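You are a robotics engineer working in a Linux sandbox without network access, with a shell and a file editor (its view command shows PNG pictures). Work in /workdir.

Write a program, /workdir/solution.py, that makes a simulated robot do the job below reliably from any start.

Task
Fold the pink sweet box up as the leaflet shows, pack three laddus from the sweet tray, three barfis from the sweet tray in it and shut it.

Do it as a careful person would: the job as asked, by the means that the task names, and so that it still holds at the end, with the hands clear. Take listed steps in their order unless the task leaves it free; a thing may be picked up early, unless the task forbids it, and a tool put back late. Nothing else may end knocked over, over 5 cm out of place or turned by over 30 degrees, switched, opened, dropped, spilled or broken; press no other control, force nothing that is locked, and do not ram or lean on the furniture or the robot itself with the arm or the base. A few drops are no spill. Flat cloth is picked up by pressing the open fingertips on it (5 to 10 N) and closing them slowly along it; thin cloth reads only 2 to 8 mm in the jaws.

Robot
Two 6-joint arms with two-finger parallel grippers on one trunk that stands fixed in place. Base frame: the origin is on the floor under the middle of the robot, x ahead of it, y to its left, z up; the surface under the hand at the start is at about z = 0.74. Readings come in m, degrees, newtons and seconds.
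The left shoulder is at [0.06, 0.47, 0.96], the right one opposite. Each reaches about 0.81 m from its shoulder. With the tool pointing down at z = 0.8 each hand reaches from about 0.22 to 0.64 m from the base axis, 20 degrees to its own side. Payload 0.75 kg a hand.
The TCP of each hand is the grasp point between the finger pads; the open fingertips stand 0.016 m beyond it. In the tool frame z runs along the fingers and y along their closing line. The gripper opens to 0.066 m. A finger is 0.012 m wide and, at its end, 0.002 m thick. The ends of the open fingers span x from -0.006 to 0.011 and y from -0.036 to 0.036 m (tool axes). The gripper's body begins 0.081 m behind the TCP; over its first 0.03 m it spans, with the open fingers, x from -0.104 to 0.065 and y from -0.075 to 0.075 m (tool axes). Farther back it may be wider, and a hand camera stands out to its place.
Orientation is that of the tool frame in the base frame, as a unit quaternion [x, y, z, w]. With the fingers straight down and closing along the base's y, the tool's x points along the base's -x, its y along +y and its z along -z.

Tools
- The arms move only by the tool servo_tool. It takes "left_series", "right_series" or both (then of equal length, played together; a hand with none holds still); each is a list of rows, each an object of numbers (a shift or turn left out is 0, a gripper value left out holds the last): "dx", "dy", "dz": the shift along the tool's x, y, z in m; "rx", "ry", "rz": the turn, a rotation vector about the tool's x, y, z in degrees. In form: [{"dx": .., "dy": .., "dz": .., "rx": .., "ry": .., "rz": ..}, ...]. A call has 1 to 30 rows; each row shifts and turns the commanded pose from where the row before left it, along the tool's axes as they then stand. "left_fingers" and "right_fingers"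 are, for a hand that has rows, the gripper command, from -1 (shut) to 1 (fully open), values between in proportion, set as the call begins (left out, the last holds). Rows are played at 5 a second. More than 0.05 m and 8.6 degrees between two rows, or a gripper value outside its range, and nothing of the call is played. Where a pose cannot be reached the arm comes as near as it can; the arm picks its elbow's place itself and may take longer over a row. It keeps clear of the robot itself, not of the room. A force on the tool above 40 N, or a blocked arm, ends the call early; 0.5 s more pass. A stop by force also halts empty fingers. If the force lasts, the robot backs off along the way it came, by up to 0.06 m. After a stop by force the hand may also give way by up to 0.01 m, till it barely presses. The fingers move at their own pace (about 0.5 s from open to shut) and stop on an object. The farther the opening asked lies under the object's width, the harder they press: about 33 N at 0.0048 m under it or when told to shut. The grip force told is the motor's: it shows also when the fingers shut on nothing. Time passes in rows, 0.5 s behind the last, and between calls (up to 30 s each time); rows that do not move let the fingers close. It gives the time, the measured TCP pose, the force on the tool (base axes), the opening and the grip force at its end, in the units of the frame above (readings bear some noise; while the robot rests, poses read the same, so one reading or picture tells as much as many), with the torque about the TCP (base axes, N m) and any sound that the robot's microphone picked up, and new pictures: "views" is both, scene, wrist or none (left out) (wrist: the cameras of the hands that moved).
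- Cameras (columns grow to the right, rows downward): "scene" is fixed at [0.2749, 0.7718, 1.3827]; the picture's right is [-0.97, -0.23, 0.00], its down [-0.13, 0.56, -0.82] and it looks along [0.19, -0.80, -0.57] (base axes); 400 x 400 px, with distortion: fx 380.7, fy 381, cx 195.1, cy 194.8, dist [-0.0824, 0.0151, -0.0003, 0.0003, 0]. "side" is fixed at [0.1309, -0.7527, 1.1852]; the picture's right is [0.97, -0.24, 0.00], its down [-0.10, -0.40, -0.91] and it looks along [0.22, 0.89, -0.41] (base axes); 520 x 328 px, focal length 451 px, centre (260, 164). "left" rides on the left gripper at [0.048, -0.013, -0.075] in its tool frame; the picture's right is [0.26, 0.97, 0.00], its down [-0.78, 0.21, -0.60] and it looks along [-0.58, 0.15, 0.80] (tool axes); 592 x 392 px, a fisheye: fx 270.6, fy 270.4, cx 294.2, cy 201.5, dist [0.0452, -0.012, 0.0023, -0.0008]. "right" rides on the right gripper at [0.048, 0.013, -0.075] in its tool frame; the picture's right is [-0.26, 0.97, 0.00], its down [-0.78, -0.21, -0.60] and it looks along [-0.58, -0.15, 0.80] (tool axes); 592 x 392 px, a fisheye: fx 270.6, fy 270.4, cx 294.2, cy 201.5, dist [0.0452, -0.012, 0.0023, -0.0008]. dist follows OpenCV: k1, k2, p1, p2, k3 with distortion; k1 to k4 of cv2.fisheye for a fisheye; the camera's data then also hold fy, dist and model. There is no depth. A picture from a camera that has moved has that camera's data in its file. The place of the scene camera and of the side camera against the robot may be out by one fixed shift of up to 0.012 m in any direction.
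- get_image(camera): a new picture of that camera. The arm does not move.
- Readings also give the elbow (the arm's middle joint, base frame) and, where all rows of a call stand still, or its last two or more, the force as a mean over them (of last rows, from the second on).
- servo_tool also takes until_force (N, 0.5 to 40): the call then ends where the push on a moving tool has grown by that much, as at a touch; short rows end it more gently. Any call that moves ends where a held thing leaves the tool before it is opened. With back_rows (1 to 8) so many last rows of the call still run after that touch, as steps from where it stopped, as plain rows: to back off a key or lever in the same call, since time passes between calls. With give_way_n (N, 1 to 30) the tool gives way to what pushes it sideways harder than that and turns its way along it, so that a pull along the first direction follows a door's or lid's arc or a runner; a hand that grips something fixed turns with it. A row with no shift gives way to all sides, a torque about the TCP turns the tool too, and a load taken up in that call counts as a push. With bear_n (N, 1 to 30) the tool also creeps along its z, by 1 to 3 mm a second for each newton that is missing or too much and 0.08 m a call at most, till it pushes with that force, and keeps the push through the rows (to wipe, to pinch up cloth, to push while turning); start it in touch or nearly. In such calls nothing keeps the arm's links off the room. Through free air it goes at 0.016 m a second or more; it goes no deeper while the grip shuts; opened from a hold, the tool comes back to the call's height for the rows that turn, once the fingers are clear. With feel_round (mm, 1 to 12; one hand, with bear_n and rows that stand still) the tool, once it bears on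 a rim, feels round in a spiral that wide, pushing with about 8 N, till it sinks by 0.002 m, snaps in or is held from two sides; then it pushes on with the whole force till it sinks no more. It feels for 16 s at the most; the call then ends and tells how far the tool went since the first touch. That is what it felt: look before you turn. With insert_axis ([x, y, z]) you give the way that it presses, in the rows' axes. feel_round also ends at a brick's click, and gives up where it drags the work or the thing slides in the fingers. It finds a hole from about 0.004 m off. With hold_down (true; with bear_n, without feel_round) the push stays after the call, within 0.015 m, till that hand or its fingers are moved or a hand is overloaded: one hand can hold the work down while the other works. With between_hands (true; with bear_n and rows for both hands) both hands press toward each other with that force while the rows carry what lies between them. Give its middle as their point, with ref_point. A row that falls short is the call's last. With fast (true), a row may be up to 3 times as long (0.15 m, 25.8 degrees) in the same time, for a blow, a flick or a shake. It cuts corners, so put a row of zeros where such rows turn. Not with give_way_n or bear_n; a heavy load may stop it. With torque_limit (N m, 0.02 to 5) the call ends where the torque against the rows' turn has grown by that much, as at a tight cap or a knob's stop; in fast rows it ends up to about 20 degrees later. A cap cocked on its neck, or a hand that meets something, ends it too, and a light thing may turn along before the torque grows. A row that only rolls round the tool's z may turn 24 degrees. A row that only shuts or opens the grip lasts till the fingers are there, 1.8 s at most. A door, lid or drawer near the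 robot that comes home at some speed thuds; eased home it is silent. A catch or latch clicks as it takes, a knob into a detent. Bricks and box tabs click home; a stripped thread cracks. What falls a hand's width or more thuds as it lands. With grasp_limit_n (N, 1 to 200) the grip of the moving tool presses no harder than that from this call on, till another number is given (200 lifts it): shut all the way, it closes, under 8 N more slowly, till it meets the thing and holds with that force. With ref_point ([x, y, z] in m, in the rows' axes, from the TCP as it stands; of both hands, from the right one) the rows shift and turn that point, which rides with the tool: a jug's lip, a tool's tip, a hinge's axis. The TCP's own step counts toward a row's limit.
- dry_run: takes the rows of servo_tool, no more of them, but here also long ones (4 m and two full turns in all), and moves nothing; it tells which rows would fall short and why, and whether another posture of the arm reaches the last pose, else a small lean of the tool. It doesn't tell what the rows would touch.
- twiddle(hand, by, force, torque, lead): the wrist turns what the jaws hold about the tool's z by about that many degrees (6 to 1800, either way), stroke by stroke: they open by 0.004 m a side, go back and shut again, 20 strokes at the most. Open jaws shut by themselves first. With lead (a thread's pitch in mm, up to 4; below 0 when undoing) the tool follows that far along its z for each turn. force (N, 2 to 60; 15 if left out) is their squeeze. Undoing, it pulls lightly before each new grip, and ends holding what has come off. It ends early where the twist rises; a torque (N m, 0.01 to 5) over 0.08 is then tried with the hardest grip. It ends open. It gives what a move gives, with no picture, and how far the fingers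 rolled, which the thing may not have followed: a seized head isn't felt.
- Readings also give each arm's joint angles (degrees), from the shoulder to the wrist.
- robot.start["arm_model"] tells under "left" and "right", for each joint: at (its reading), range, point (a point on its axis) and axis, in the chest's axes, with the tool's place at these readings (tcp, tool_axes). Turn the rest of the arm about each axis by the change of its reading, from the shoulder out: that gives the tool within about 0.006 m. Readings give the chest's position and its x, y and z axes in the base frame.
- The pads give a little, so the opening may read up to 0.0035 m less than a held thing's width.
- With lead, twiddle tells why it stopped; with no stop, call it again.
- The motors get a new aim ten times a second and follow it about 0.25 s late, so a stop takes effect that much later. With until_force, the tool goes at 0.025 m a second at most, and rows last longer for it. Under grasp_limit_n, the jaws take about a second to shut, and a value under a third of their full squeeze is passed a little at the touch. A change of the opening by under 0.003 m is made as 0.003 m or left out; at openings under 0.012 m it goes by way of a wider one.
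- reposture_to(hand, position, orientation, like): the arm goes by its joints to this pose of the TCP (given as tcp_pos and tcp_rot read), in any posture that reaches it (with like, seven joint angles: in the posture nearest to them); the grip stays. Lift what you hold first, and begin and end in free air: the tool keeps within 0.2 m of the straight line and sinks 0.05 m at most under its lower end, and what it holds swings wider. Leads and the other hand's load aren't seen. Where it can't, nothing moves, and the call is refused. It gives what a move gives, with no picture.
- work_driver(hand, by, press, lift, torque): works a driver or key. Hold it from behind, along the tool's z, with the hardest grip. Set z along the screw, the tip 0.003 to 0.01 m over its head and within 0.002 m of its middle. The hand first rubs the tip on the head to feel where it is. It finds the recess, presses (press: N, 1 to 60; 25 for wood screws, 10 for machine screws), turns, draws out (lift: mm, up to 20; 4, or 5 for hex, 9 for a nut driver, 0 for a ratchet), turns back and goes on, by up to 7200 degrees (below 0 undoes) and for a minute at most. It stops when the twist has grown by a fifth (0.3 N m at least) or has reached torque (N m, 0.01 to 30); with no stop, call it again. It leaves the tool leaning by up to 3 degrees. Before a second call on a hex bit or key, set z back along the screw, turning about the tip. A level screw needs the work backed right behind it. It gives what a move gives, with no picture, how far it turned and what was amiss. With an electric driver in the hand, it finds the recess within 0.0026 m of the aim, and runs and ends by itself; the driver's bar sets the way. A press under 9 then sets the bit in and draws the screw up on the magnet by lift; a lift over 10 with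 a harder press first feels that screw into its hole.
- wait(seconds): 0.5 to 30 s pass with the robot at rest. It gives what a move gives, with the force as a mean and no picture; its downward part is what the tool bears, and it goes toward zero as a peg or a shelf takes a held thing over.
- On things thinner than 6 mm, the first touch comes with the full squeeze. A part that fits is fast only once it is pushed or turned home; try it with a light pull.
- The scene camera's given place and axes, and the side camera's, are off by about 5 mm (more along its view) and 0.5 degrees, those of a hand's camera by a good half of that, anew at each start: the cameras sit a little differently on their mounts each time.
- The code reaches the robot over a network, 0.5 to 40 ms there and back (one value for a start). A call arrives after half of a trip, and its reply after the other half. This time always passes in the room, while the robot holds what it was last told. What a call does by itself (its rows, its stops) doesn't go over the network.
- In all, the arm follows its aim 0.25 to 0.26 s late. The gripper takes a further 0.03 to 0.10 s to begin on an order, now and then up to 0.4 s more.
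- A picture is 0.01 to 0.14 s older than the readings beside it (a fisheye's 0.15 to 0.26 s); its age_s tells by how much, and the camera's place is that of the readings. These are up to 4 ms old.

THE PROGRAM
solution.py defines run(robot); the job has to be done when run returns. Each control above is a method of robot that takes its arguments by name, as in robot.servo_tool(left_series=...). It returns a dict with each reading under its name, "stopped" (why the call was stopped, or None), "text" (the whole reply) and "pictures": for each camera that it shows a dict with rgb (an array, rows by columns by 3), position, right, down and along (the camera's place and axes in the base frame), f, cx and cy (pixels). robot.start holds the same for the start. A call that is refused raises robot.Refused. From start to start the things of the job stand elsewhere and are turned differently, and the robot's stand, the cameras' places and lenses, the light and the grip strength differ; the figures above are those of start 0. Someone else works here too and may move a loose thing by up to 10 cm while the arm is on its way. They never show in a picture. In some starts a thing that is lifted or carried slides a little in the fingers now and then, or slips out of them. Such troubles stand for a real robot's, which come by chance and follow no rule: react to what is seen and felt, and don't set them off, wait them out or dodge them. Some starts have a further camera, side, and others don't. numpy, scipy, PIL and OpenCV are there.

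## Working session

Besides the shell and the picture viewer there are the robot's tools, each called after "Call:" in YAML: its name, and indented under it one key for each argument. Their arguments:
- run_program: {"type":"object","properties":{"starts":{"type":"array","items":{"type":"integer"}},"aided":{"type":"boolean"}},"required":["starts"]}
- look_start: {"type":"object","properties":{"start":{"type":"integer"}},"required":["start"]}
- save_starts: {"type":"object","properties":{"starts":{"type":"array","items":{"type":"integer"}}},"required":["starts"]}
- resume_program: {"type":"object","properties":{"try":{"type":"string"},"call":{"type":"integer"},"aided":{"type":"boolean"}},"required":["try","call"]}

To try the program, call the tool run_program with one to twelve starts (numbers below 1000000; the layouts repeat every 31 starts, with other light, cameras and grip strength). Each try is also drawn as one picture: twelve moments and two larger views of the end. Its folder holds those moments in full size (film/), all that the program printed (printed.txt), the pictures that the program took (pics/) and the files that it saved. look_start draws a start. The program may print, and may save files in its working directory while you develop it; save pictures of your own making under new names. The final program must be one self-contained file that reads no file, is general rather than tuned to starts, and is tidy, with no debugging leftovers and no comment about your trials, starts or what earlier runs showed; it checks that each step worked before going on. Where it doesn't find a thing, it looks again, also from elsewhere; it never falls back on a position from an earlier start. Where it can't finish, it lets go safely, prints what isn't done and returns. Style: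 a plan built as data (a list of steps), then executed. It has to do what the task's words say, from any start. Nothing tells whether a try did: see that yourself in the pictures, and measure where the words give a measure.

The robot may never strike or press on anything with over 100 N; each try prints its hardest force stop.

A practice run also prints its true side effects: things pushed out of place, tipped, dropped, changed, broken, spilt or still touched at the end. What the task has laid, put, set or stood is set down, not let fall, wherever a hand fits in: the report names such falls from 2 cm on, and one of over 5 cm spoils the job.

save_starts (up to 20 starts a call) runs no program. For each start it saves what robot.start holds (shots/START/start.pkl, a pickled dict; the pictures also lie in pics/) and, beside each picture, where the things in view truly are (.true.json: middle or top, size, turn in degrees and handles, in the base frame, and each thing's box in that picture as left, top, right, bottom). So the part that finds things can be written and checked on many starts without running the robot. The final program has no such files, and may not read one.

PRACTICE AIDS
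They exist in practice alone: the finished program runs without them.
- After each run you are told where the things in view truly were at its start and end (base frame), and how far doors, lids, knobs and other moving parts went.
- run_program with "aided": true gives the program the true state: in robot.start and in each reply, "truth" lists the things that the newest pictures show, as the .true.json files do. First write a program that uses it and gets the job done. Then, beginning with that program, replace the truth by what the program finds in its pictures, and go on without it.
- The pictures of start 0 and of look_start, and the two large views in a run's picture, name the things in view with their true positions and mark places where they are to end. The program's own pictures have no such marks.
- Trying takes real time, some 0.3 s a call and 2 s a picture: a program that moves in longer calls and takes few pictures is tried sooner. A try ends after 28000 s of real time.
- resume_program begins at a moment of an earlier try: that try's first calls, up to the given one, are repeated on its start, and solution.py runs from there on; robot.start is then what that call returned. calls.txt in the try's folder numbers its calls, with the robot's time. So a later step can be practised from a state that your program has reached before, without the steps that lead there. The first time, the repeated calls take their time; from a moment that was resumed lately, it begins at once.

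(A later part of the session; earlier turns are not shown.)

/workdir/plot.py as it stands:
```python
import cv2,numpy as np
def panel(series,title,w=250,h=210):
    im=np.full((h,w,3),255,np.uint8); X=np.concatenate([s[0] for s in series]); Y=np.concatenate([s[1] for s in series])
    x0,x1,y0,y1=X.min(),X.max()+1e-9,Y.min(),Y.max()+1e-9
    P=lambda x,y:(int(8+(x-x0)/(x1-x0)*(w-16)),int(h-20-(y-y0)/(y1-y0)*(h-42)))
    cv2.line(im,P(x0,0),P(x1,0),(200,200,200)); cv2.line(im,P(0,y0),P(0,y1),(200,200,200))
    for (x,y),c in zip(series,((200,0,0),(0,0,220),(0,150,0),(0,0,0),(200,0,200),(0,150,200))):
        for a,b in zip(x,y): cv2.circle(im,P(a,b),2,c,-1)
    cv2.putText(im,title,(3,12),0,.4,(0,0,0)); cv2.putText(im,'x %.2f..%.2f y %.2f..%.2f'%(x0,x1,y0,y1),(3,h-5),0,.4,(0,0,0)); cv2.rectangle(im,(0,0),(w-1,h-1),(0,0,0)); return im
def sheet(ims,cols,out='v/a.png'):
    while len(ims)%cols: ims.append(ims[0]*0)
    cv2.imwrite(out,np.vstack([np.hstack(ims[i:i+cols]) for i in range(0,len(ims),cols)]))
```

```bash
cd /workdir && cat ops.py && cat body.py && cat vis.py
```

```text
from core import *
import core
mm=1e-3; rad=np.radians
def BP(g,x,y,z): return put(g.B,[x*mm,y*mm,z*mm-CARD/2])
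def axes(g,spin,lx=0,ly=0):
    """hand whose x runs at `spin` degrees from the box's X, leaning lx, ly degrees toward box +X, +Y"""
    R=g.B[:3,:3]
    return tool(R@[-np.tan(rad(lx)),-np.tan(rad(ly)),-1],R@[np.cos(rad(spin)),np.sin(rad(spin)),0])
def corner(Rl,sd,w): return tip(sd,w)+[np.clip(-Rl[2,0]*30,-1,1)*.004,0,0]
def floor(p): return np.r_[p[:2],max(p[2],TABLE)]
def up(T,h): return frame(None,UP*h)@T
def pin(g,H,xy,hand,F=18,z=2.8,high=70):
    Rl=axes(g,*hand); tp=H.point=corner(Rl,0,0)
    g.swing(H,at(Rl,BP(g,*xy,high+z),tp),f=0,tag='pin over')
    g.go(H,at(Rl,BP(g,*xy,z+.5),tp),tag='pin near',step=0.01)
    g.play(H,[H.goal()]*3,push=-UP*F,tag='pin press')
def rise(g,H,h=.08,**k):
    if np.linalg.norm(H.push)>8: g.play(H,[H.goal()]*2,push=UP*0,tag='ease')
    g.go(H,up(H.goal(),h),push=UP*0,tag='rise',**k)
PARK={'left':(.33,.33,.93),'right':(.33,-.22,.93)}
def park(g,H,**k): g.swing(H,frame(DOWN,PARK[H.h]),tag='park',**k)
def hinge(g,name,ang={}):
    p=PANELS[name]; F=g.B@panel_frames(ang)[p['parent']]
    return put(F,p['pivot']),F[:3,:3]@p['axis']
def trace(H,Rl,tp,pts,step=.004):
    out=[H.goal()]
    for p in pts: out+=line(out[-1],at(Rl,p,tp),step,6,tp)
    return out[1:]
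def dense(H,Ts,step=.01):
    out=[H.goal()]
    for T in Ts: out+=line(out[-1],T,step,6,H.point)
    return out[1:]
def lift(g,H,name,xy,o,hand,w=.04,N=4,T=3,top=28,high=70,da=3,roll=1):
    Rl=axes(g,*hand); o=g.B[:3,:3]@np.r_[o,0]
    sd=np.sign(Rl[:,1]@o); tp=corner(Rl,sd,w); H.point=tp; e=BP(g,*xy,0)
    g.swing(H,at(Rl,e+o*.007+UP*high*mm,tp),tag='over',f=w)
    g.play(H,trace(H,Rl,tp,[e+o*.006+UP*.01],.015)+[at(Rl,e+o*.006+UP*z,tp) for z in(.006,.003,.0005)],tag='down')
    g.play(H,[H.goal()]*2,push=-UP*6,tag='press')
    g.play(H,trace(H,Rl,tp,[e+UP*.0003],.0015),push=-o*(N+3.6)-UP*6,tag='meet')
    g.play(H,[H.goal()]*2,push=-o*N-UP*1,tag='push')
    c,ax=hinge(g,name); e=put(H.pose(),tp)-c; core.log('edge at',put(inv(g.B),c+e)*1e3)
    A=np.r_[2,np.arange(5,top+.1,da)]; Q=[rotv(ax*rad(a)) for a in A]
    g.play(H,[at(rotv(ax*rad(a*roll))@Rl,c+q@e,tp) for q,a in zip(Q,A)],push=[q@(-o*(N+min(a/15,1))+UP*T*min(1,.5+a/20)) for q,a in zip(Q,A)],tag='arc')
    g.expect(**{name:top})
    g.play(H,dense(H,[at(Rl,put(H.goal(),tp)+o*.012,tp)]),push=UP*0,tag='off')
def overbend(g,H,name,xy,o,rest,top,r=.045,deep=.010,hold=12,hand=None):
    Rl=H.goal()[:3,:3]; tp=H.point; o=g.B[:3,:3]@np.r_[o,0]
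    c,ax=hinge(g,name); e=BP(g,*xy,1.4); c=c+ax*((e-c)@ax)
    pt=lambda a,r,t=.0014:c+rotv(ax*rad(a))@(o*r-UP*t)
    g.play(H,trace(H,Rl,tp,[floor(pt(rest,r)+o*.008-UP*deep)],.005),push=UP*0,tag='behind')
    A=np.arange(rest,90,6); B=np.linspace(90,top,9)
    g.play(H,trace(H,Rl,tp,[floor(pt(rest,r)-UP*deep)]),tag='meet')
    g.play(H,[at(Rl,floor(pt(a,r)-UP*deep),tp) for a in A],push=[rotv(ax*rad(a))@(-o*4*np.cos(rad(a))+UP*3) for a in A],tag='up')
    if hand: Rl=axes(g,*hand)
    g.play(H,dense(H,[at(Rl,pt(a,r-deep),tp) for a in B]),push=rotv(ax*rad(top))@(UP*4),tag='over')
    if hold: g.wait(hold)
    g.play(H,trace(H,Rl,tp,[pt(a,r-deep+.003) for a in np.arange(top-10,64,-12)],.01),push=UP*0,tag='back')
    g.expect(**{name:.62*(top-6)})
    rise(g,H,.05)
def finger_points(w,sides=(-1,1),top=.075):
    h=np.arange(0,top,.002); P=[]
    for sd in sides:
        for y in(w/2+0*h,w/2+.003+h*.39):
            for k in(0,.5,1): P.append(np.c_[(-.0015-.40*h)*(1-k)+k*(.0085+.28*h),sd*y,.014-h])
    return np.concatenate(P)
def touch(g,name,ang,xy,Rl,tp,P,face=-1,off=0):
    """pose with the tip over the point xy (mm, blank) of the panel, moved along the normal till the fingers touch that face"""
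    F=g.B@panel_frames(ang)[name]; T=at(Rl,put(F,[xy[0]*mm,xy[1]*mm,0]),tp)
    Q=put(inv(F)@T,P); a=PANELS[name]['poly'][:,:2]; t=np.roll(a,-1,0)-a; n=np.c_[t[:,1],-t[:,0]]
    ins=((Q[:,:2]@n.T-(a*n).sum(1))<0).all(1)
    d=CARD/2-(Q[ins,2]*face).min() if ins.any() else CARD/2
    return frame(None,F[:3,2]*face*(d+off))@T
def ear(g,H,name,spin,lean0,lean1,follow=80,top=148,r=38,z=8,hold=8,w=.045):
    sx=-1 if name[-1]=='L' else 1; sy=-1 if name[0]=='f' else 1; turn=sx*sy
    sd=np.sign(axes(g,spin)[:,1]@g.B[:3,0]*sx); tp=H.point=tip(sd,w)
    side='side'+name[-1]; s0=g.ang[side]; P=finger_points(w,(sd,))
    def pose(a,off=0):
        k=np.interp(a,[40,110],[0,1]); Rl=axes(g,spin+turn*min(a,follow),*(np.array(lean0)*(1-k)+np.array(lean1)*k))
        s=np.interp(a,[0,50,90,150],[s0,min(s0,84),min(s0,82),72])
        return touch(g,name,{side:s,name:a},(sx*(91.5+z+np.interp(a,[40,90],[0,8])),sy*(65.7+r)),Rl,tp,P,off=off)
    g.swing(H,up(pose(0,.012),.06),tag='ear over',f=w)
    g.play(H,dense(H,[pose(0,.008)]),tag='ear down')
    for A in((0,15,30),(45,60,75,90),np.linspace(105,top,4)):
        g.play(H,dense(H,[pose(a) for a in A]),tag=name); g.expect(**{name:A[-1]})
    if hold: g.wait(hold)
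    g.play(H,dense(H,[pose(a,.003) for a in np.arange(top-15,69,-15)],.012),tag='back'); g.expect(**{name:85})
    rise(g,H,.055)
def carry(g,spots,goal,F=14,lag=.35):
    """two fingertips press on the blank and take it to the pose `goal`; spots: {hand:(xy, world axes)}"""
    B0=g.B
    for H,(xy,Rl) in spots.items():
        tp=H.point=corner(Rl,0,0)
        g.swing(H,at(Rl,BP(g,*xy,70),tp),f=0,tag='pin over')
        g.go(H,at(Rl,BP(g,*xy,3.3),tp),tag='pin near',step=0.01)
    g.both({H:([H.goal()]*3,None,-UP*F) for H in spots},'press')
    tips={H:BP(g,*xy,3.3) for H,(xy,Rl) in spots.items()}
    for k in range(3):
        D=goal@inv(g.B); e=gap(g.B,goal)
        if np.linalg.norm(e[:2])<.002 and abs(e[5])<rad(1): break
        Bs=line(g.B,goal,.006,2); mv={}
        for H,(xy,Rl) in spots.items():
            P=np.array([put(B@inv(g.B),tips[H]) for B in [g.B]+Bs]); d=np.diff(P,axis=0); d/=np.linalg.norm(d,axis=1)[:,None]+1e-4
            mv[H]=([at(Rl,p,H.point) for p in P[1:]],None,d*F*lag-UP*F if k==0 else None); tips[H]=P[-1]
        g.both(mv,'carry'); g.expect(goal)
    g.both({H:([H.goal()]*2,None,UP*0) for H in spots},'ease')
    g.both({H:(line(H.goal(),up(H.goal(),.07)),None,UP*0) for H in spots},'rise')
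SITE_A=box_frame(.343,.10,rad(-90))
def side(g,s):
    H,O=(g.L,g.R) if s<0 else (g.R,g.L); n='sideL' if s<0 else 'sideR'
    lift(g,H,n,(s*136.5,0),(s,0),(-90,s*9,0)); overbend(g,H,n,(s*136.5,0),(s,0),10,140,hand=(-90,s*25,0))
def walls(g):
    L,R=g.L,g.R
    pin(g,R,(45,0),(-90,28,0)); side(g,-1); rise(g,R); park(g,R)
    pin(g,L,(-38,0),(-90,-22,0)); side(g,1)
    rise(g,L)
def ears(g):
    L,R=g.L,g.R
    pin(g,L,(-39,49),(-83,-22,2)); ear(g,R,'fearR',-90,(15,15),(15,1),follow=84); rise(g,L)
    pin(g,L,(-38,-33),(-40,-22,2)); ear(g,R,'bearR',-90,(23,-4),(28,2),follow=72,r=34); rise(g,L); park(g,L)
    pin(g,R,(40,25),(-150,21,8)); ear(g,L,'fearL',-90,(-14,14),(-14,4),follow=83); rise(g,R)
    pin(g,R,(40,-21),(-140,16,-9)); ear(g,L,'bearL',-90,(-15,-1),(-23,10),follow=66,r=34); rise(g,R)
def seat(g):
    carry(g,{g.L:((-20,170),radial('left',BP(g,-20,170,0),15)),g.R:((30,-40),radial('right',BP(g,30,-40,0),20))},SITE_A)
def shift(g,H,name,goals,spin=-90,lean=(0,0),y=0,z=22,w=.035):
    sx=-1 if name=='sideL' else 1; tp=H.point=tip(0,0)
    Rl=axes(g,spin,*lean); x0=sx*(91.5+35*np.cos(rad(g.ang[name])))
    g.swing(H,at(Rl,BP(g,x0,y,85),tp),f=w,tag='grip over')
    g.play(H,dense(H,[at(Rl,BP(g,x0,y,z),tp),at(Rl,BP(g,sx*92,y,z),tp)]),tag='grip down')
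    g.play(H,[H.goal()]*3,f=.001,tag='grip')
    K=inv(g.B)@H.goal(); Bs=[g.B]
    for B in goals: Bs+=line(Bs[-1],B,.008,2.5)
    if goals: g.play(H,[B@K for B in Bs[1:]],tag="shift"); g.expect(Bs[-1])
    g.play(H,[H.goal()]*2,f=.025,tag='let go'); rise(g,H,.06)
def chain_pts(g,f,t,i,r):
    F=g.B@panel_frames({'front':f,'top':t,'inner':i})['inner']
    return put(F,[0,-.1208-r*mm,-CARD/2])
SITE_B=box_frame(.336,.123,rad(-20))

def meet_edge(g,H,xy,o,Rl,w,N,high=70):
    sd=np.sign(Rl[:,1]@o); tp=corner(Rl,sd,w); H.point=tp; e=BP(g,*xy,0)
    g.swing(H,at(Rl,e+o*.007+UP*high*mm,tp),tag='over',f=w)
    g.play(H,trace(H,Rl,tp,[e+o*.006+UP*.01],.015)+[at(Rl,e+o*.006+UP*z,tp) for z in(.006,.003,.0005)],tag='down')
    g.play(H,[H.goal()]*2,push=-UP*6,tag='press')
    g.play(H,trace(H,Rl,tp,[e+UP*.0003],.0015),push=-o*(N+3.6)-UP*6,tag='meet')
    g.play(H,[H.goal()]*2,push=-o*N-UP*1,tag='push')
    return tp
def front_up(g,H,spin=-90,ly=0,N=5,w=.066,top=48,roll=0,y=-107):
    X,Y=g.B[:3,0],g.B[:3,1]; o=X; Rl=axes(g,spin,11,ly); tp=meet_edge(g,H,(91.5,y),o,Rl,w,N)
    c,ax=hinge(g,'front'); e=put(H.pose(),tp)-c; core.log('edge at',put(inv(g.B),c+e)*1e3)
    for A in(np.r_[2,np.arange(5,24,3)],np.arange(27,top+1,4)):
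        Q=[rotv(ax*rad(a)) for a in A]
        g.play(H,[at(rotv(ax*rad(a*roll))@Rl,c+q@e,tp) for q,a in zip(Q,A)],push=[-o*(N+min(a/15,2))+q@UP*3*min(1,.5+a/20) for q,a in zip(Q,A)],tag='arc')
        g.expect(front=A[-1])
    g.play(H,dense(H,[frame(None,o*.008)@H.goal()]),push=UP*0,tag='off'); g.expect(front=.5*(top-6))
    rise(g,H,.07)
def chain_yz(f,t,i,r):
    return put(panel_frames({'front':f,'top':t,'inner':i})['inner'],[0,-.1208-r*mm,-CARD/2])[1:]*1e3+[0,1.4]
def roll(g,H,rest=22,spin=180,w=.042):
    sd=np.sign(axes(g,spin)[:,1]@g.B[:3,1]); tp=H.point=tip(sd,w); deep=18
    def pose(f,t,i,back=0):
        a=f+t+i; Rl=axes(g,spin,0,np.interp(a,[60,180],[-14,-5]))
        if a<104:
            y,z=chain_yz(f,t,i,44); return at(Rl,BP(g,0,y-back,z),tp+[0,sd*(.003+.39*deep*mm),-deep*mm])
        y,z=chain_yz(f,t,i,np.interp(a,[104,150],[44-deep,32])); n=np.array([-np.sin(rad(a)),-np.cos(rad(a))])
        return at(Rl,BP(g,0,y+1.5*n[0],z+1.5*n[1]),tp+[0,sd*.0015,0])
    g.swing(H,up(pose(rest,0,0,14),.04),f=w,tag='roll over')
    g.play(H,dense(H,[pose(rest,0,0,12)]),tag='roll down')
    st=lambda u:(rest+(92-rest)*u,34*u,28*u)
    for U in(np.linspace(0,.5,6),np.linspace(.6,1,5)):
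        g.play(H,dense(H,[pose(*st(u)) for u in U],.008),push=g.B[:3,1]*3,tag='wall'); g.expect(**dict(zip(('front','top','inner'),st(U[-1]))))
    g.play(H,dense(H,[pose(92,34+14*u,28+14*u) for u in(.5,1)],.008),push=-UP*4,tag='top'); g.expect(front=92,top=48,inner=42)
    H.point=tp=tip(0,0)
    for wd,z,ly in((42,38,-3),(33,27,-1),(25,20,0),(17,16,0),(0,15,0)):
        g.play(H,dense(H,[at(axes(g,spin,0,ly),BP(g,0,-71+max(wd,10)/2,z),tp)],.004),f=wd*mm,push=-UP*4*(wd>20),tag='inner%d'%wd)
    g.expect(front=90,top=90,inner=90)
    g.wait(1)
    g.play(H,[H.goal()]*2,f=.025,tag='let go'); rise(g,H,.06)
from ops import *
def f(g):
    shift(g,g.L,'sideL',[],y=0); 
    shift(g,g.L,'sideR',[box_frame(.33,.115,rad(-70)),box_frame(.335,.13,rad(-40)),SITE_B]); g.look('scene')
    pin(g,g.L,(-35,7),(-90,-6,20))
    front_up(g,g.R); park(g,g.R); rise(g,g.L); g.look('scene')
    pin(g,g.L,(0,54),(180,0,33))
    roll(g,g.R); rise(g,g.L); park(g,g.L); park(g,g.R); g.look('scene'); g.look('side')
import cv2, numpy as np
from scipy.spatial.transform import Rotation as Rot
TABLE=0.74; CARD=0.0028
def rotv(v): return cv2.Rodrigues(np.asarray(v,float))[0]
def frame(R=None,p=(0,0,0)):
    T=np.eye(4); T[:3,3]=p
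    if R is not None: T[:3,:3]=R
    return T
def inv(T): return frame(T[:3,:3].T,-T[:3,:3].T@T[:3,3])
def put(T,P): return np.asarray(P,float)@T[:3,:3].T+T[:3,3]
def box_frame(x,y,yaw): return frame(rotv([0,0,yaw]),(x,y,TABLE+CARD/2))
def _panels():
    P={}
    def add(name,parent,pivot,axis,poly):
        poly=np.array(poly,float)/1000
        if cv2.contourArea(poly.astype(np.float32)*1000,True)<0: poly=poly[::-1]
        P[name]=dict(parent=parent,pivot=np.r_[pivot,0]/1000,axis=np.r_[axis,0.],poly=np.c_[poly,np.zeros(len(poly))])
    rect=lambda w,a,b:[(-w,a),(w,a),(w,b),(-w,b)]
    add('base',None,(0,0),(1,0),rect(91.5,-69,69))
    add('front','base',(0,-69),(-1,0),rect(91.5,-114,-69))
    add('top','front',(0,-114),(-1,0),rect(88,-120.8,-114))
    add('inner','top',(0,-120.8),(-1,0),rect(88,-165,-120.8))
    add('back','base',(0,69),(1,0),rect(91.5,69,114))
    add('lid','back',(0,114),(1,0),rect(86.8,114,242))
    add('tuck','lid',(0,242),(1,0),[(-82,242),(82,242),(72,281),(-72,281)])
    for n,s in(('L',-1),('R',1)):
        m=lambda pts:[(s*a,b) for a,b in pts]
        add('side'+n,'base',(s*91.5,0),(0,-s),m([(91.5,-65.7),(136.5,-65.7),(136.5,65.7),(91.5,65.7)]))
        add('fear'+n,'side'+n,(0,-65.7),(-1,0),m([(94.5,-65.7),(94.5,-126),(126,-126),(135,-109),(135,-65.7)]))
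        add('bear'+n,'side'+n,(0,65.7),(1,0),m([(94.5,65.7),(94.5,117),(126,117),(135,99),(135,65.7)]))
        add('wing'+n,'lid',(s*86.8,0),(0,-s),m([(86.8,119),(104,127),(117,143),(125,162),(125,222),(86.8,238)]))
    return P
PANELS=_panels()
def panel_frames(angles,panels=PANELS):
    F={}
    for n,p in panels.items():
        R=rotv(p['axis']*np.radians(angles.get(n,0.)))
        F[n]=np.eye(4) if p['parent'] is None else F[p['parent']]@frame(R,p['pivot']-R@p['pivot'])
    return F
def cam_frame(c):
    R=np.array([c['right'],c['down'],c['along']],float).T
    U,_,V=np.linalg.svd(R)
    return frame(U@V,c['position'])
def pixels(c,P):
    x,y,z=P[...,0],P[...,1],P[...,2]
    f=c['f']; fy=c.get('fy',f); k=c.get('dist')
    if c.get('model')=='fisheye':
        r=np.hypot(x,y)+1e-12; t=np.arctan2(r,z); t2=t*t
        g=t*(1+t2*(k[0]+t2*(k[1]+t2*(k[2]+t2*k[3]))))/r
        u,v=x*g,y*g
    else:
        z=np.maximum(z,1e-3); u,v=x/z,y/z
        if k is not None:
            r2=np.minimum(u*u+v*v,2); g=1+r2*(k[0]+r2*(k[1]+r2*k[4]))
            u,v=u*g+2*k[2]*u*v+k[3]*(r2+2*u*u), v*g+k[2]*(r2+2*v*v)+2*k[3]*u*v
    return np.stack([f*u+c['cx'],fy*v+c['cy']],-1)
def sample(im,uv):
    uv=uv.astype(np.float32)
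    return cv2.remap(im,uv[...,0],uv[...,1],cv2.INTER_LINEAR,borderMode=cv2.BORDER_CONSTANT)
def chroma(rgb):
    l=np.log(rgb.astype(np.float32)+6)
    return np.stack([l[...,0]-l[...,1],l[...,2]-l[...,1]],-1)
def hits(F,eye,P,margin=0.):
    """distance fraction at which each ray eye->P first meets each panel (inf if it misses)"""
    out=np.full((len(PANELS),len(P)),np.inf)
    for i,(n,p) in enumerate(PANELS.items()):
        Ti=inv(F[n]); e=put(Ti,eye); d=put(Ti,P)-e
        s=-e[2]/np.where(np.abs(d[:,2])<1e-9,1e-9,d[:,2])
        q=e[:2]+s[:,None]*d[:,:2]
        a=p['poly'][:,:2]; t=np.roll(a,-1,0)-a; nrm=np.c_[t[:,1],-t[:,0]]/np.linalg.norm(t,axis=1)[:,None]
        ok=((q@nrm.T-(a*nrm).sum(1))<margin).all(1)&(s>0)
        out[i,ok]=s[ok]
    return out
def _edges(step=0.005):
    rows=[]
    for i,(n,p) in enumerate(PANELS.items()):
        for k,(a,b) in enumerate(zip(p['poly'],np.roll(p['poly'],-1,0))):
            L=np.linalg.norm(b-a); t=(b-a)/L; m=int((L-0.004)/step)
            for s in (np.arange(m)+0.5)/max(m,1):
                rows.append(np.r_[a+t*(0.002+s*(L-0.004)),t,t[1],-t[0],0,i,k])
    return np.array(rows)
EDGES=_edges()
def edge_points(F,eye):
    """visible outline points of the box in its own frame: rows index, point, tangent, outward direction"""
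    Fs=np.array(list(F.values()))[EDGES[:,9].astype(int)]
    R=Fs[:,:3,:3]; mul=lambda v:np.einsum('nij,nj->ni',R,v)
    P=mul(EDGES[:,:3])+Fs[:,:3,3]; t=mul(EDGES[:,3:6]); o=mul(EDGES[:,6:9]); z=R[:,:,2]
    v=P-eye; d=np.linalg.norm(v,axis=1); v/=d[:,None]
    w=np.cross(v,t); w/=np.linalg.norm(w,axis=1)[:,None]+1e-9
    w*=np.sign((w*o).sum(1))[:,None]
    side=np.sign((w*z).sum(1))
    return P+z*side[:,None]*CARD/2,t,w,d,side
```

```bash
cd /workdir && cat dry.py && cat d2.py && cat lg last && cat cal1.py && cat tr.py && cat solution.py | head -30
```

```text
"""offline: runs ops kinematically and prints margins"""
import core,tr
from core import *
core.log=lambda *a:None
def _box(x,y,z,d=.012):
    g=[np.linspace(a,b,max(2,int((b-a)/d)+1)) for a,b in(x,y,z)]; P=np.array(np.meshgrid(*g)).reshape(3,-1).T
    return P[np.any([(P[:,i]==g[i][0])|(P[:,i]==g[i][-1]) for i in range(3)],0)]
BODY=np.r_[_box((-.045,.03),(-.075,.075),(-.12,-.081)),_box((-.125,-.045),(-.025,.025),(-.15,-.087)),_box((.03,.065),(-.03,.03),(-.11,-.07)),_box((-.035,.035),(-.04,.04),(-.22,-.12))]
def fingers(w):
    h=np.arange(0,.096,.006); P=[]
    for sd in(-1,1):
        for y in(w/2+0*h,w/2+.003+np.minimum(h,.075)*.39):
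            for k in(0,.5,1): P.append(np.c_[(-.0015-.40*h)*(1-k)+k*(.0085+.28*h),sd*y,.014-h])
    return np.concatenate(P),np.tile(h,12)
from scipy.spatial import cKDTree
def cloud(h,q,w):
    T,J,pt=fk(h,q,True); f,hh=fingers(w)
    arm=np.r_[np.linspace(pt[2],pt[4],12),np.linspace(pt[1],pt[2],8)]
    return put(T,BODY),put(T,f),hh,arm
def box_cloud(B,ang):
    F=panel_frames(ang); out=[]
    for n,p in PANELS.items():
        a=p['poly']; out+=[put(B@F[n],np.linspace(u,v,int(np.linalg.norm(u-v)/.006)+2)) for u,v in zip(a,np.roll(a,-1,0))]
    return np.concatenate(out)
def _fill(p):
    a=p['poly'][:,:2]; G=np.array(np.meshgrid(*[np.arange(lo,hi+1e-4,.004) for lo,hi in zip(a.min(0),a.max(0))])).reshape(2,-1).T
    t=np.roll(a,-1,0)-a; n=np.c_[t[:,1],-t[:,0]]; G=G[((G@n.T-(a*n).sum(1))<1e-9).all(1)]; return np.c_[G,0*G[:,0]]
FILL={n:_fill(p) for n,p in PANELS.items()}
def box_fill(B,ang):
    F=panel_frames(ang); P=np.concatenate([put(B@F[n],FILL[n]) for n in PANELS]); return np.r_[P[P[:,2]>.75],[[0,0,0]]]
def plat(P): return np.linalg.norm(np.c_[np.maximum(P[:,0]-.18,0),np.maximum(np.abs(P[:,2]-.804)-.031,0)],axis=1).min()
def leaf(P,foot=.625): return ((foot-P[:,0])*.94+(P[:,2]-.74)*.34).min()
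class Dry(Rig):
    def __init__(s,B,ang={},start=0,quiet=False):
        class Rb: pass
        rb=Rb(); rb.start=tr.start(start); Rig.__init__(s,rb); s.B=B; s.ang={n:0. for n in PANELS}; s.ang.update(ang); s.quiet=quiet; s.stat={}
        for H in(s.L,s.R): H.aim=H.q(); H.q=(lambda H=H:H.aim)
    def save(s): pass
    def expect(s,B=None,**ang):
        s.ang.update(ang)
        if B is not None: s.B=B
    def wait(s,t,tag=''): pass
    def look(s,*a): pass
    def settle(s,*a,**k): pass
    def both(s,moves,tag='',comp=True,**k):
        m={}; bc=box_cloud(s.B,s.ang); bx=cKDTree(bc); bx2=cKDTree(box_fill(s.B,s.ang)) if tag.startswith('pin') else None
        def low(k,v): m[k]=min(m.get(k,1e9),v)
        for H,(path,f,push) in moves.items():
            if f is not None: H.w=f
        for i in range(max(len(v[0]) for v in moves.values())):
            for H,(path,f,push) in moves.items():
                q,mg=ik(H.h,path[min(i,len(path)-1)]); low('jump',30-np.degrees(np.abs(q-H.aim).max())); H.aim=q
                for j in(1,3,5): low('q%d'%(j+1),np.degrees(min(q[j]-LOW[j],HIGH[j]-q[j])))
                low('q5',np.degrees(min(q[4]-LOW[4],HIGH[4]-q[4]))); low('q3',np.degrees(q[2]-BEND-.2))
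            C={H:cloud(H.h,H.aim,H.w) for H in(s.L,s.R)}
            A,Bc=C[s.L],C[s.R]; ta=cKDTree(np.r_[A[0],A[1]]); pb=np.r_[Bc[0],Bc[1]]
            low('arms',1e3*min(ta.query(pb)[0].min(),ta.query(Bc[3])[0].min()-.035,cKDTree(pb).query(A[3])[0].min()-.035,cKDTree(A[3]).query(Bc[3])[0].min()-.07))
            for H in moves:
                b,f,hh,arm=C[H]; low('plat',1e3*plat(np.r_[b,f])); low('table',1e3*(b[:,2].min()-TABLE)); low('box',1e3*bx.query(b)[0].min()); low('leaf',1e3*leaf(np.r_[b,f]))
                if tag.startswith('pin'): low('fing',4e3*bx2.query(f[hh>.005])[0].min())
        lim=dict(fing=14,jump=8,q2=2,q3=3,q4=8,q5=10,q6=8,arms=20,plat=12,table=25,box=15,leaf=12)
        for k,v in m.items(): s.stat[k]=min(s.stat.get(k,1e9),v-lim[k])
        bad={k:round(v) for k,v in m.items() if v<lim[k]}
        if bad and not s.quiet: print('  ',''.join(H.h[0] for H in moves),tag,bad)
        return s.r
    def put(s,H,T,w=None):
        H.aim=ik(H.h,T)[0]
        if w is not None: H.w=w
    def score(s): return min(s.stat.items(),key=lambda kv:kv[1])

from ops import PARK
def evalu(fn,B,ang,x,quiet=True):
    g=Dry(B,ang,quiet=quiet); g.put(g.L,frame(DOWN,PARK['left'])); g.put(g.R,frame(DOWN,PARK['right']))
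    fn(g,*x); return g
def search(name,fn,B,ang,spec,n=160,seed=0,cap=10):
    """spec: rows (preferred, low, high)"""
    rng=np.random.default_rng(seed); S=np.array(spec,float); x0,lo,hi=S.T; w=hi-lo+1e-9
    def cost(x):
        g=evalu(fn,B,ang,x); v=np.array(list(g.stat.values()))
        return (np.clip(cap-v,0,None)**2).sum()+30*(((x-x0)/w)**2).sum(),g
    x=x0.copy(); c,g=cost(x)
    for i in range(n):
        sg=.35*(1-i/n)+.04; y=np.round(np.clip(x+rng.normal(size=len(x))*w*sg*(rng.random(len(x))<.45),lo,hi))
        c2,g2=cost(y)
        if c2<c: x,c,g=y,c2,g2
    print(name,[int(v) for v in x],{k:round(v) for k,v in g.stat.items() if v<cap},flush=True); return x
from dry import *
from body import *
A=dict(sideL=80,sideR=80,fearL=85,fearR=85,bearL=80,bearR=80)
evalu(f,SITE_A,A,[],quiet=False)
#!/bin/bash
grep -v "pin over\|pin near\|pin press\| ease \| down \| press \| rise \| ear over\| park \| push \| behind \|edge at" $(/workdir/last)/log.txt | awk '/!! unreach/{n++; if(n>3)next} {print}' | sed 's/,74[12],/,/; s/ o0.0 2[0-9.]*//g' | cut -c1-${1:-150}
grep -h "out of reach\|stopped" $(/workdir/last)/log.txt | cut -c1-220 | head -3
#!/bin/bash
ls -d /workdir/runs/* | tail -1
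from vis import *
import cam,sys
from tr import *
def find_edges(c,T,F,reach,pink,both=False):
    """T: box -> camera. silhouette matches"""
    eye=inv(T)[:3,3]
    P,t,w,d,side=edge_points(F,eye)
    own=EDGES[:,9].astype(int); n=np.arange(len(P))
    H=hits(F,eye,P+w*0.002); H[own,n]=np.inf
    H2=hits(F,eye,P+w*0.005); H2[own,n]=np.inf
    keep=np.isinf(H.min(0))&np.isinf(H2.min(0))
    uv=pixels(c,put(T,P)); tt=pixels(c,put(T,P+t*0.001))-uv; ww=pixels(c,put(T,P+w*0.001))-uv
    nn=np.c_[tt[:,1],-tt[:,0]]; nn/=np.linalg.norm(nn,axis=1)[:,None]+1e-9; nn*=np.sign((nn*ww).sum(1))[:,None]
    h,wd=c['rgb'].shape[:2]
    keep&=(uv[:,0]>3)&(uv[:,0]<wd-4)&(uv[:,1]>3)&(uv[:,1]<h-4)
    idx=np.nonzero(keep)[0]; uv=uv[idx]; nn=nn[idx]
    s=np.arange(-reach-3,reach+3.01,0.5)
    prof=sample(c['f32'],uv[:,None]+nn[:,None]*s[None,:,None])
    a,b=prof[:,:-12],prof[:,12:]
    pk=lambda x:np.exp(-((chroma(x)-pink)**2).sum(-1)/(2*0.10**2))*np.clip((x.sum(-1)-100)/60,0,1)
    dark=np.clip((b.sum(-1)-110)/40,0,1)
    g=np.linalg.norm(prof[:,7:-5]-prof[:,5:-7],axis=-1)
    sc=pk(a)*(1-pk(b))*dark*g*np.exp(-0.5*(s[6:-6]/(reach*0.8))**2)
    k=sc.argmax(1); m=np.arange(len(k))
    ok=(sc[m,k]>4)
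    # subpixel: area of the inside colour
    A,B=a[m,k],b[m,k]; win=prof[m[:,None],k[:,None]+np.arange(13)]
    fr=((win-B[:,None])*(A-B)[:,None]).sum(-1)/(((A-B)**2).sum(-1)[:,None]+1e-6)
    off=s[k]+0.5*(np.clip(fr,0,1).sum(1)-0.5)
    return idx[ok],P[idx][ok],(uv+nn*off[:,None])[ok],nn[ok]
def fit_cam(c,T,angles={},reaches=(25,20,12,8,5,4,4)):
    c['f32']=c['rgb'].astype(np.float32); F=panel_frames(angles)
    g=np.array([(x,y,0) for x in np.linspace(-.08,.08,9) for y in np.linspace(-.1,.2,15)])
    col=sample(c['f32'],pixels(c,put(T,g))[None])[0]; ch=chroma(col)
    ok=(col.sum(1)>200)&(ch[:,0]>0.12)&(ch[:,1]>-0.12)
    pink=np.median(ch[ok],0)
    for reach in reaches:
        idx,P,uv,nn=find_edges(c,T,F,reach,pink)
        for it in range(4):
            Q=put(T,P); r=((pixels(c,Q)-uv)*nn).sum(1)
            J=np.stack([((pixels(c,Q+1e-5*dq)-uv)*nn).sum(1)-r for dq in [np.cross(e,Q) for e in np.eye(3)]+list(np.eye(3))],1)/1e-5
            wt=1/(1+(r/max(reach/5,0.7))**2)
            A=J.T@(J*wt[:,None])+np.diag([1/0.05**2]*3+[1/0.02**2]*3)
            dx=-np.linalg.solve(A,J.T@(wt*r))
            T=frame(rotv(dx[:3]),dx[3:])@T
    return T,idx,r,uv,A
def draw(c,T,angles={},uv=None,k=2):
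    im=cv2.resize(c['rgb'],None,fx=k,fy=k,interpolation=cv2.INTER_CUBIC); F=panel_frames(angles)
    for n,p in PANELS.items():
        a=p['poly']; pts=np.concatenate([np.linspace(u,v,10) for u,v in zip(a,np.roll(a,-1,0))])
        q=(pixels(c,put(T@F[n],pts))+0.5)*k-0.5
        cv2.polylines(im,[np.int32(q*16)],True,(0,255,255),1,cv2.LINE_AA,4)
    if uv is not None:
        for u in uv: cv2.circle(im,tuple(np.int32(((u+0.5)*k-0.5)*16)),20,(0,255,0),-1,cv2.LINE_AA,4)
    return im
def true_box(th):
    b=[e for e in th if e['name']=='pink sweet box'][0]
    return box_frame(b['centre'][0],b['centre'][1],np.radians(b['yaw']))
if __name__=='__main__':
  np.set_printoptions(suppress=True,precision=1,linewidth=200)
  import collections; acc=collections.defaultdict(list)
  for s in range(31):
    B=true_box(truth(s)); out=[]
    for n in('left','scene'):
        c=cam.load(f'shots/{s}/pics/000_{n}.png'); C=cam_frame(c)
        T,idx,r,uv,A=fit_cam(c,inv(C)@B)
        Ct=B@inv(T); 
        out+=[n,len(r),'%.2f'%np.median(np.abs(r)),(Ct[:3,3]-C[:3,3])*1e3,Rot.from_matrix(Ct[:3,:3]@C[:3,:3].T).as_rotvec(degrees=True)]
        if s==0 and n=='left': cam.save('v/a.png',draw(c,T,uv=uv))
        if n=='left':
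          d=np.linalg.norm(put(T,EDGES[idx,:3]),axis=1)
          for i,rr,dd in zip(idx,r,d):
            if abs(rr)<3: acc[tuple(EDGES[i,9:11].astype(int))].append(-rr*dd/c['f']*1e3)
    print(s,*out)
  names=list(PANELS)
  for k in sorted(acc): 
    a=PANELS[names[k[0]]]['poly']; print(names[k[0]],a[k[1],:2]*1e3,a[(k[1]+1)%len(a),:2]*1e3,len(acc[k]),'%.2f'%np.median(acc[k]))
import json,pickle,glob,numpy as np
def truth(s):
  th={}
  for f in glob.glob(f'shots/{s}/pics/*.true.json'):
    for e in json.load(open(f))['things']:
      th[(e['name'],tuple(e.get('centre',e.get('top'))))]=e
  return list(th.values())
def start(s): return pickle.load(open(f'shots/{s}/start.pkl','rb'))
import sys; sys.path.insert(0,'/workdir')
from ops import *
def run(robot):
    g=Rig(robot); rng=np.random.default_rng(1); out=[]
    cmd={H.h:H.cmd for H in(g.L,g.R)}
    def to(Q,tag,hold=0):
        P={h:joint_path(h,ik(h,cmd[h])[0],Q[h]) for h in Q}; n=max(map(len,P.values()))
        rows={h+'_series':(rows_of(P[h])+[{'dx':0}]*40)[:n-1+hold] for h in Q}
        r=robot.servo_tool(**rows,left_fingers=-1,right_fingers=-1)
        for h in Q: out.append((h,tag,Q[h],ik(h,cmd[h])[0],{a:b for a,b in r.items() if a not in('pictures','text')})); cmd[h]=P[h][-1]
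        if r['stopped']: log('stopped',tag,r['stopped'])
        return r
    ctr={'left':np.array([.36,.30,.90]),'right':np.array([.36,-.26,.92])}
    for k in range(14):
        Q={h:ik(h,frame(rotv(rng.uniform(-.2,.2,3)*[1,1,3])@DOWN,ctr[h]+rng.uniform(-1,1,3)*[.1,.1,.03]+[.06,0,0]))[0] for h in ctr}
        to(Q,'free')
        for amp in(3,3):
            Q={h:Q[h]+rad(amp)*rng.choice([-1,1],6) for h in Q}; to(Q,'free')
        if k%5==0: to(Q,'hold',10)
    to({'right':ik('right',frame(DOWN,[.35,-.3,.95]))[0]},'x')
    for p in([.50,.40],[.30,.42]):
        q=lambda z,dx=0,dy=0:{'left':ik('left',frame(DOWN,[p[0]+dx,p[1]+dy,z]))[0]}
        to(q(.85),'x'); z=.785
        while True:
            r=to(q(z),'press',1); z-=.002
            if r['left_wrist_force'][2]>26 or z<.70: break
        for ax in(0,1):
            for d in list(range(0,13,2))+list(range(10,-13,-2))+list(range(-10,1,2)):
                to(q(z+.002,*(np.eye(2)[ax]*d*mm)),'lat%d'%ax,1)
        for i in range(14): z+=.002; to(q(z),'lift',1)
```

View /workdir/start0/pics/000_scene.png

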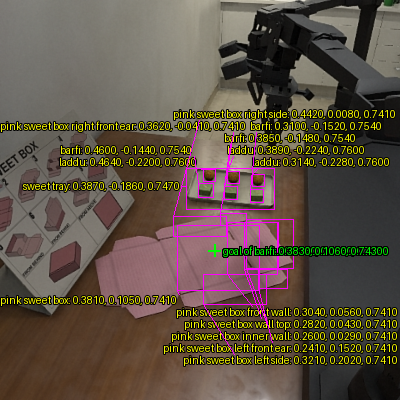

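```bash
cd /workdir && ls runs | tail -12; ls runs/026_start0 runs/026_start0/film; cat shots/0/pics/*scene*.true.json | head -c 3500
```

```text
017_start0
018_start0
019_start0
020_start0
021_start0
022_start0
023_start0
024_start0
025_start0
026_start0
027_start0
027_start17
runs/026_start0:
calls.txt
film
film.png
log.txt
pics
printed.txt
raw.pkl
solution.py
state.pkl

runs/026_start0/film:
00_229s.png
01_229s.png
02_242s.png
03_242s.png
04_251s.png
05_265s.png
06_274s.png
07_290s.png
08_306s.png
09_306s.png
10_308s.png
11_308s.png
{"time_s": 0.0, "things": [{"name": "pink sweet box", "centre": [0.381, 0.105, 0.741], "size": [0.183, 0.138, 0.003], "yaw": -58.0, "tilt": 0, "foot_top_z": [0.74, 0.743], "box": [177, 225, 259, 290]}, {"name": "laddu", "centre": [0.314, -0.228, 0.76], "size": [0.036, 0.036, 0.033], "yaw": -97.0, "tilt": 0, "foot_top_z": [0.744, 0.777], "box": [252, 174, 264, 186]}, {"name": "pink sweet box inside", "top": [0.383, 0.106, 0.743], "size": [0.156, 0.101], "yaw": -58.0}, {"name": "laddu", "centre": [0.464, -0.22, 0.76], "size": [0.036, 0.036, 0.033], "yaw": -177.0, "tilt": 0, "foot_top_z": [0.744, 0.777], "box": [203, 169, 215, 181]}, {"name": "laddu", "centre": [0.389, -0.224, 0.76], "size": [0.036, 0.036, 0.033], "yaw": -137.0, "tilt": 0, "foot_top_z": [0.744, 0.777], "box": [227, 171, 239, 183]}, {"name": "barfi", "centre": [0.46, -0.144, 0.754], "size": [0.036, 0.036, 0.02], "yaw": 89.0, "tilt": 0, "foot_top_z": [0.744, 0.764], "box": [198, 183, 213, 197]}, {"name": "barfi", "centre": [0.385, -0.148, 0.754], "size": [0.036, 0.036, 0.02], "yaw": 94.0, "tilt": 0, "foot_top_z": [0.744, 0.764], "box": [224, 186, 237, 199]}, {"name": "barfi", "centre": [0.31, -0.152, 0.754], "size": [0.036, 0.036, 0.02], "yaw": 99.0, "tilt": 0, "foot_top_z": [0.744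, 0.764], "box": [250, 189, 263, 202]}, {"name": "sweet tray", "centre": [0.387, -0.186, 0.747], "size": [0.17, 0.25, 0.014], "yaw": 93.0, "tilt": 0, "foot_top_z": [0.74, 0.754], "box": [186, 168, 274, 209]}, {"name": "pink sweet box front wall", "centre": [0.304, 0.056, 0.741], "moves": "turns", "axis": [-0.53, 0.85, 0.0], "pivot": [0.323, 0.069, 0.741], "now": -0.0, "shut_open": [90.0, 0.0], "box": [227, 222, 277, 274]}, {"name": "pink sweet box wall top", "centre": [0.282, 0.043, 0.741], "moves": "turns", "axis": [-0.53, 0.85, 0.0], "pivot": [0.285, 0.045, 0.741], "now": -0.0, "shut_open": [90.0, 0.0], "box": [244, 222, 278, 269]}, {"name": "pink sweet box inner wall", "centre": [0.26, 0.029, 0.741], "handles": [[0.248, 0.022, 0.741]], "moves": "turns", "axis": [-0.53, 0.85, 0.0], "pivot": [0.279, 0.041, 0.741], "now": 0.0, "shut_open": [90.0, 0.0], "box": [246, 219, 293, 268]}, {"name": "pink sweet box left front ear", "centre": [0.241, 0.152, 0.741], "handles": [[0.227, 0.132, 0.741]], "moves": "turns", "axis": [-0.53, 0.85, 0.0], "pivot": [0.265, 0.168, 0.741], "now": -0.0, "shut_open": [90.0, 0.0], "box": [258, 269, 287, 288]}, {"name": "pink sweet box left side", "centre": [0.321, 0.202, 0.741], "moves": "turns", "axis": [0.85, 0.53, 0.0], "pivot": [0.333, 0.183, 0.741], "now": 0.0, "shut_open": [90.0, 0.0], "box": [203, 274, 266, 304]}, {"name": "pink sweet box right front ear", "centre": [0.362, -0.041, 0.741], "handles": [[0.341, -0.05, 0.741]], "moves": "turns", "axis": [-0.53, 0.85, 0.0], "pivot": [0.387, -0.027, 0.741], "now": -0.0, "shut_open": [90.0, 0.0], "box": [220, 213, 246, 225]}, {"name": "pink sweet box right side", "centre": [0.442, 0.008, 0.741], "moves": "turns", "axis": [-0.85, -0.53, 0.0], "pivot": [0.43, 0.028, 0.741], "now": 0.0, "shut_open":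 [90.0, 0.0], "box": [173, 216, 226, 236]}]}
```

```bash
cd /workdir && cat id1.py && grep -n "def grav" -A14 cal2.py && OMP_NUM_THREADS=1 python id1.py 2>&1 | head -40
```

```text
from kin import *
from plot import *
from cal2 import grav
import pickle,glob
np.set_printoptions(suppress=True,precision=2,linewidth=200)
ims=[];ims2=[]
for d in sorted(glob.glob('runs/*'))[-2:]:
    D=pickle.load(open(d+'/id.pkl','rb')); print(open(d+'/log.txt').read()[:300])
    for hh in SIGN:
        F=[(q-ik(h,tcp(r,h))[0],np.sign(q-q0),grav(h,q),np.abs(q-q0)) for h,tag,q,q0,r in D if h==hh and tag=='free']
        E,S,G,M=map(np.array,zip(*F)); E=np.degrees(E); out=[]
        for j in range(6):
            k=M[:,j]>np.radians(2.5); X=np.c_[np.ones(len(E)),S[:,j],G[:,j]-G[:,j].mean(),S[:,j]*(abs(G[:,j])-abs(G[:,j]).mean())][k]; w=np.linalg.lstsq(X,E[k,j],rcond=None)[0]
            out.append('%.2f±%.2f g%.2f,%.2f (%.2f)'%(*w,(E[k,j]-X@w).std()))
        print(d[-7:],hh[0],' | '.join(out))
    ser={t:[(np.degrees(q-ik(h,tcp(r,h))[0]),-fk(h,q,True)[1].T@np.r_[r[h+'_wrist_force'],r[h+'_wrist_torque']]) for h,tag,q,q0,r in D if tag==t] for t in('press','lat0','lat1','lift')}
    for j in range(6): ims.append(panel([(np.array([a[j] for a,b in v]),np.array([b[j] for a,b in v])) for v in ser.values()],'joint %d'%(j+1)))
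sheet(ims,6)
6:def grav(h,q):
7-    T,J,pt=fk(h,q,True); ax=J[3:].T
8-    ms=[(0.8,1,(pt[1]+pt[2])/2),(0.35,2,(pt[2]+pt[3])/2),(0.4,3,(pt[3]+pt[4])/2),(0.1,4,(pt[4]+pt[5])/2),(0.7,5,put(T,[-0.01,0,-0.11]))]
9-    return np.array([sum(m*np.cross(c-pt[j],[0,0,-9.81])@ax[j] for m,k,c in ms if k>=j) for j in range(6)])
10-def getobs(d):
11-    B,r0,data=pickle.load(open(d+'/data.pkl','rb')); out=[]
12-    for h in SIGN:
13-        obs=[]; qprev=joints(r0,h)
14-        for e in data:
15-            if e['h']!=h: continue
16-            c=e['pic']; C=cam_frame(c); T,idx,r,uv,A=fit_cam(c,inv(C)@B,reaches=(40,30,25,20,12,8,5,4,4))
17-            q=ik(h,tcp(e['r'],h),joints(e['r'],h))[0]
18-            if len(r)>70 and np.median(np.abs(r))<0.4: obs.append(dict(q=q,T=T,A=A,M=inv(tcp(e['r'],h))@C,g=grav(h,q),dq=q-qprev,qc=ik(h,e['cmd'],q)[0]))
19-            qprev=q
20-        out.append((h,B,obs))
stopped lat0 stopped in row 2 (left hand): the force on the tool passed its limit at 40 N (the readings are from after the stop); the commanded pose is now the measured one
stopped lat0 stopped in row 2 (left hand): the force on the tool passed its limit at 40 N (the readings are from after the stop
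_start0 l -0.16±0.01 g0.00,0.00 (0.12) | -0.30±0.74 g-0.19,0.06 (0.14) | -0.16±0.41 g-0.04,-0.15 (0.20) | 0.75±0.19 g0.75,1.04 (0.22) | -0.13±0.22 g-0.58,-0.84 (0.19) | -0.31±0.17 g1.00,-1.65 (0.18)
_start0 r 0.01±0.08 g0.00,0.00 (0.13) | -0.45±0.75 g-0.19,0.08 (0.12) | 0.04±0.49 g0.30,0.05 (0.19) | -0.19±0.20 g0.09,-0.44 (0.20) | -0.07±0.18 g-0.74,-0.05 (0.18) | 0.08±0.23 g-5.23,2.09 (0.21)
stopped lat0 stopped in row 2 (left hand): the force on the tool passed its limit at 40 N (the readings are from after the stop); the commanded pose is now the measured one
stopped lat0 stopped in row 2 (left hand): the force on the tool passed its limit at 40 N (the readings are from after the stop
start17 l -0.17±0.04 g0.00,0.00 (0.13) | -0.19±0.72 g-0.16,0.05 (0.18) | -0.28±0.41 g-0.15,-0.11 (0.21) | 0.82±0.22 g0.74,0.40 (0.24) | 0.12±0.21 g-0.54,0.69 (0.19) | -0.38±0.21 g-0.11,5.64 (0.19)
start17 r -0.02±0.06 g0.00,0.00 (0.12) | -0.43±0.79 g-0.21,0.09 (0.11) | 0.06±0.41 g0.13,0.07 (0.19) | -0.04±0.20 g-0.60,-1.66 (0.21) | -0.16±0.27 g-1.04,-0.44 (0.19) | -0.01±0.25 g-13.04,-28.44 (0.21)
```

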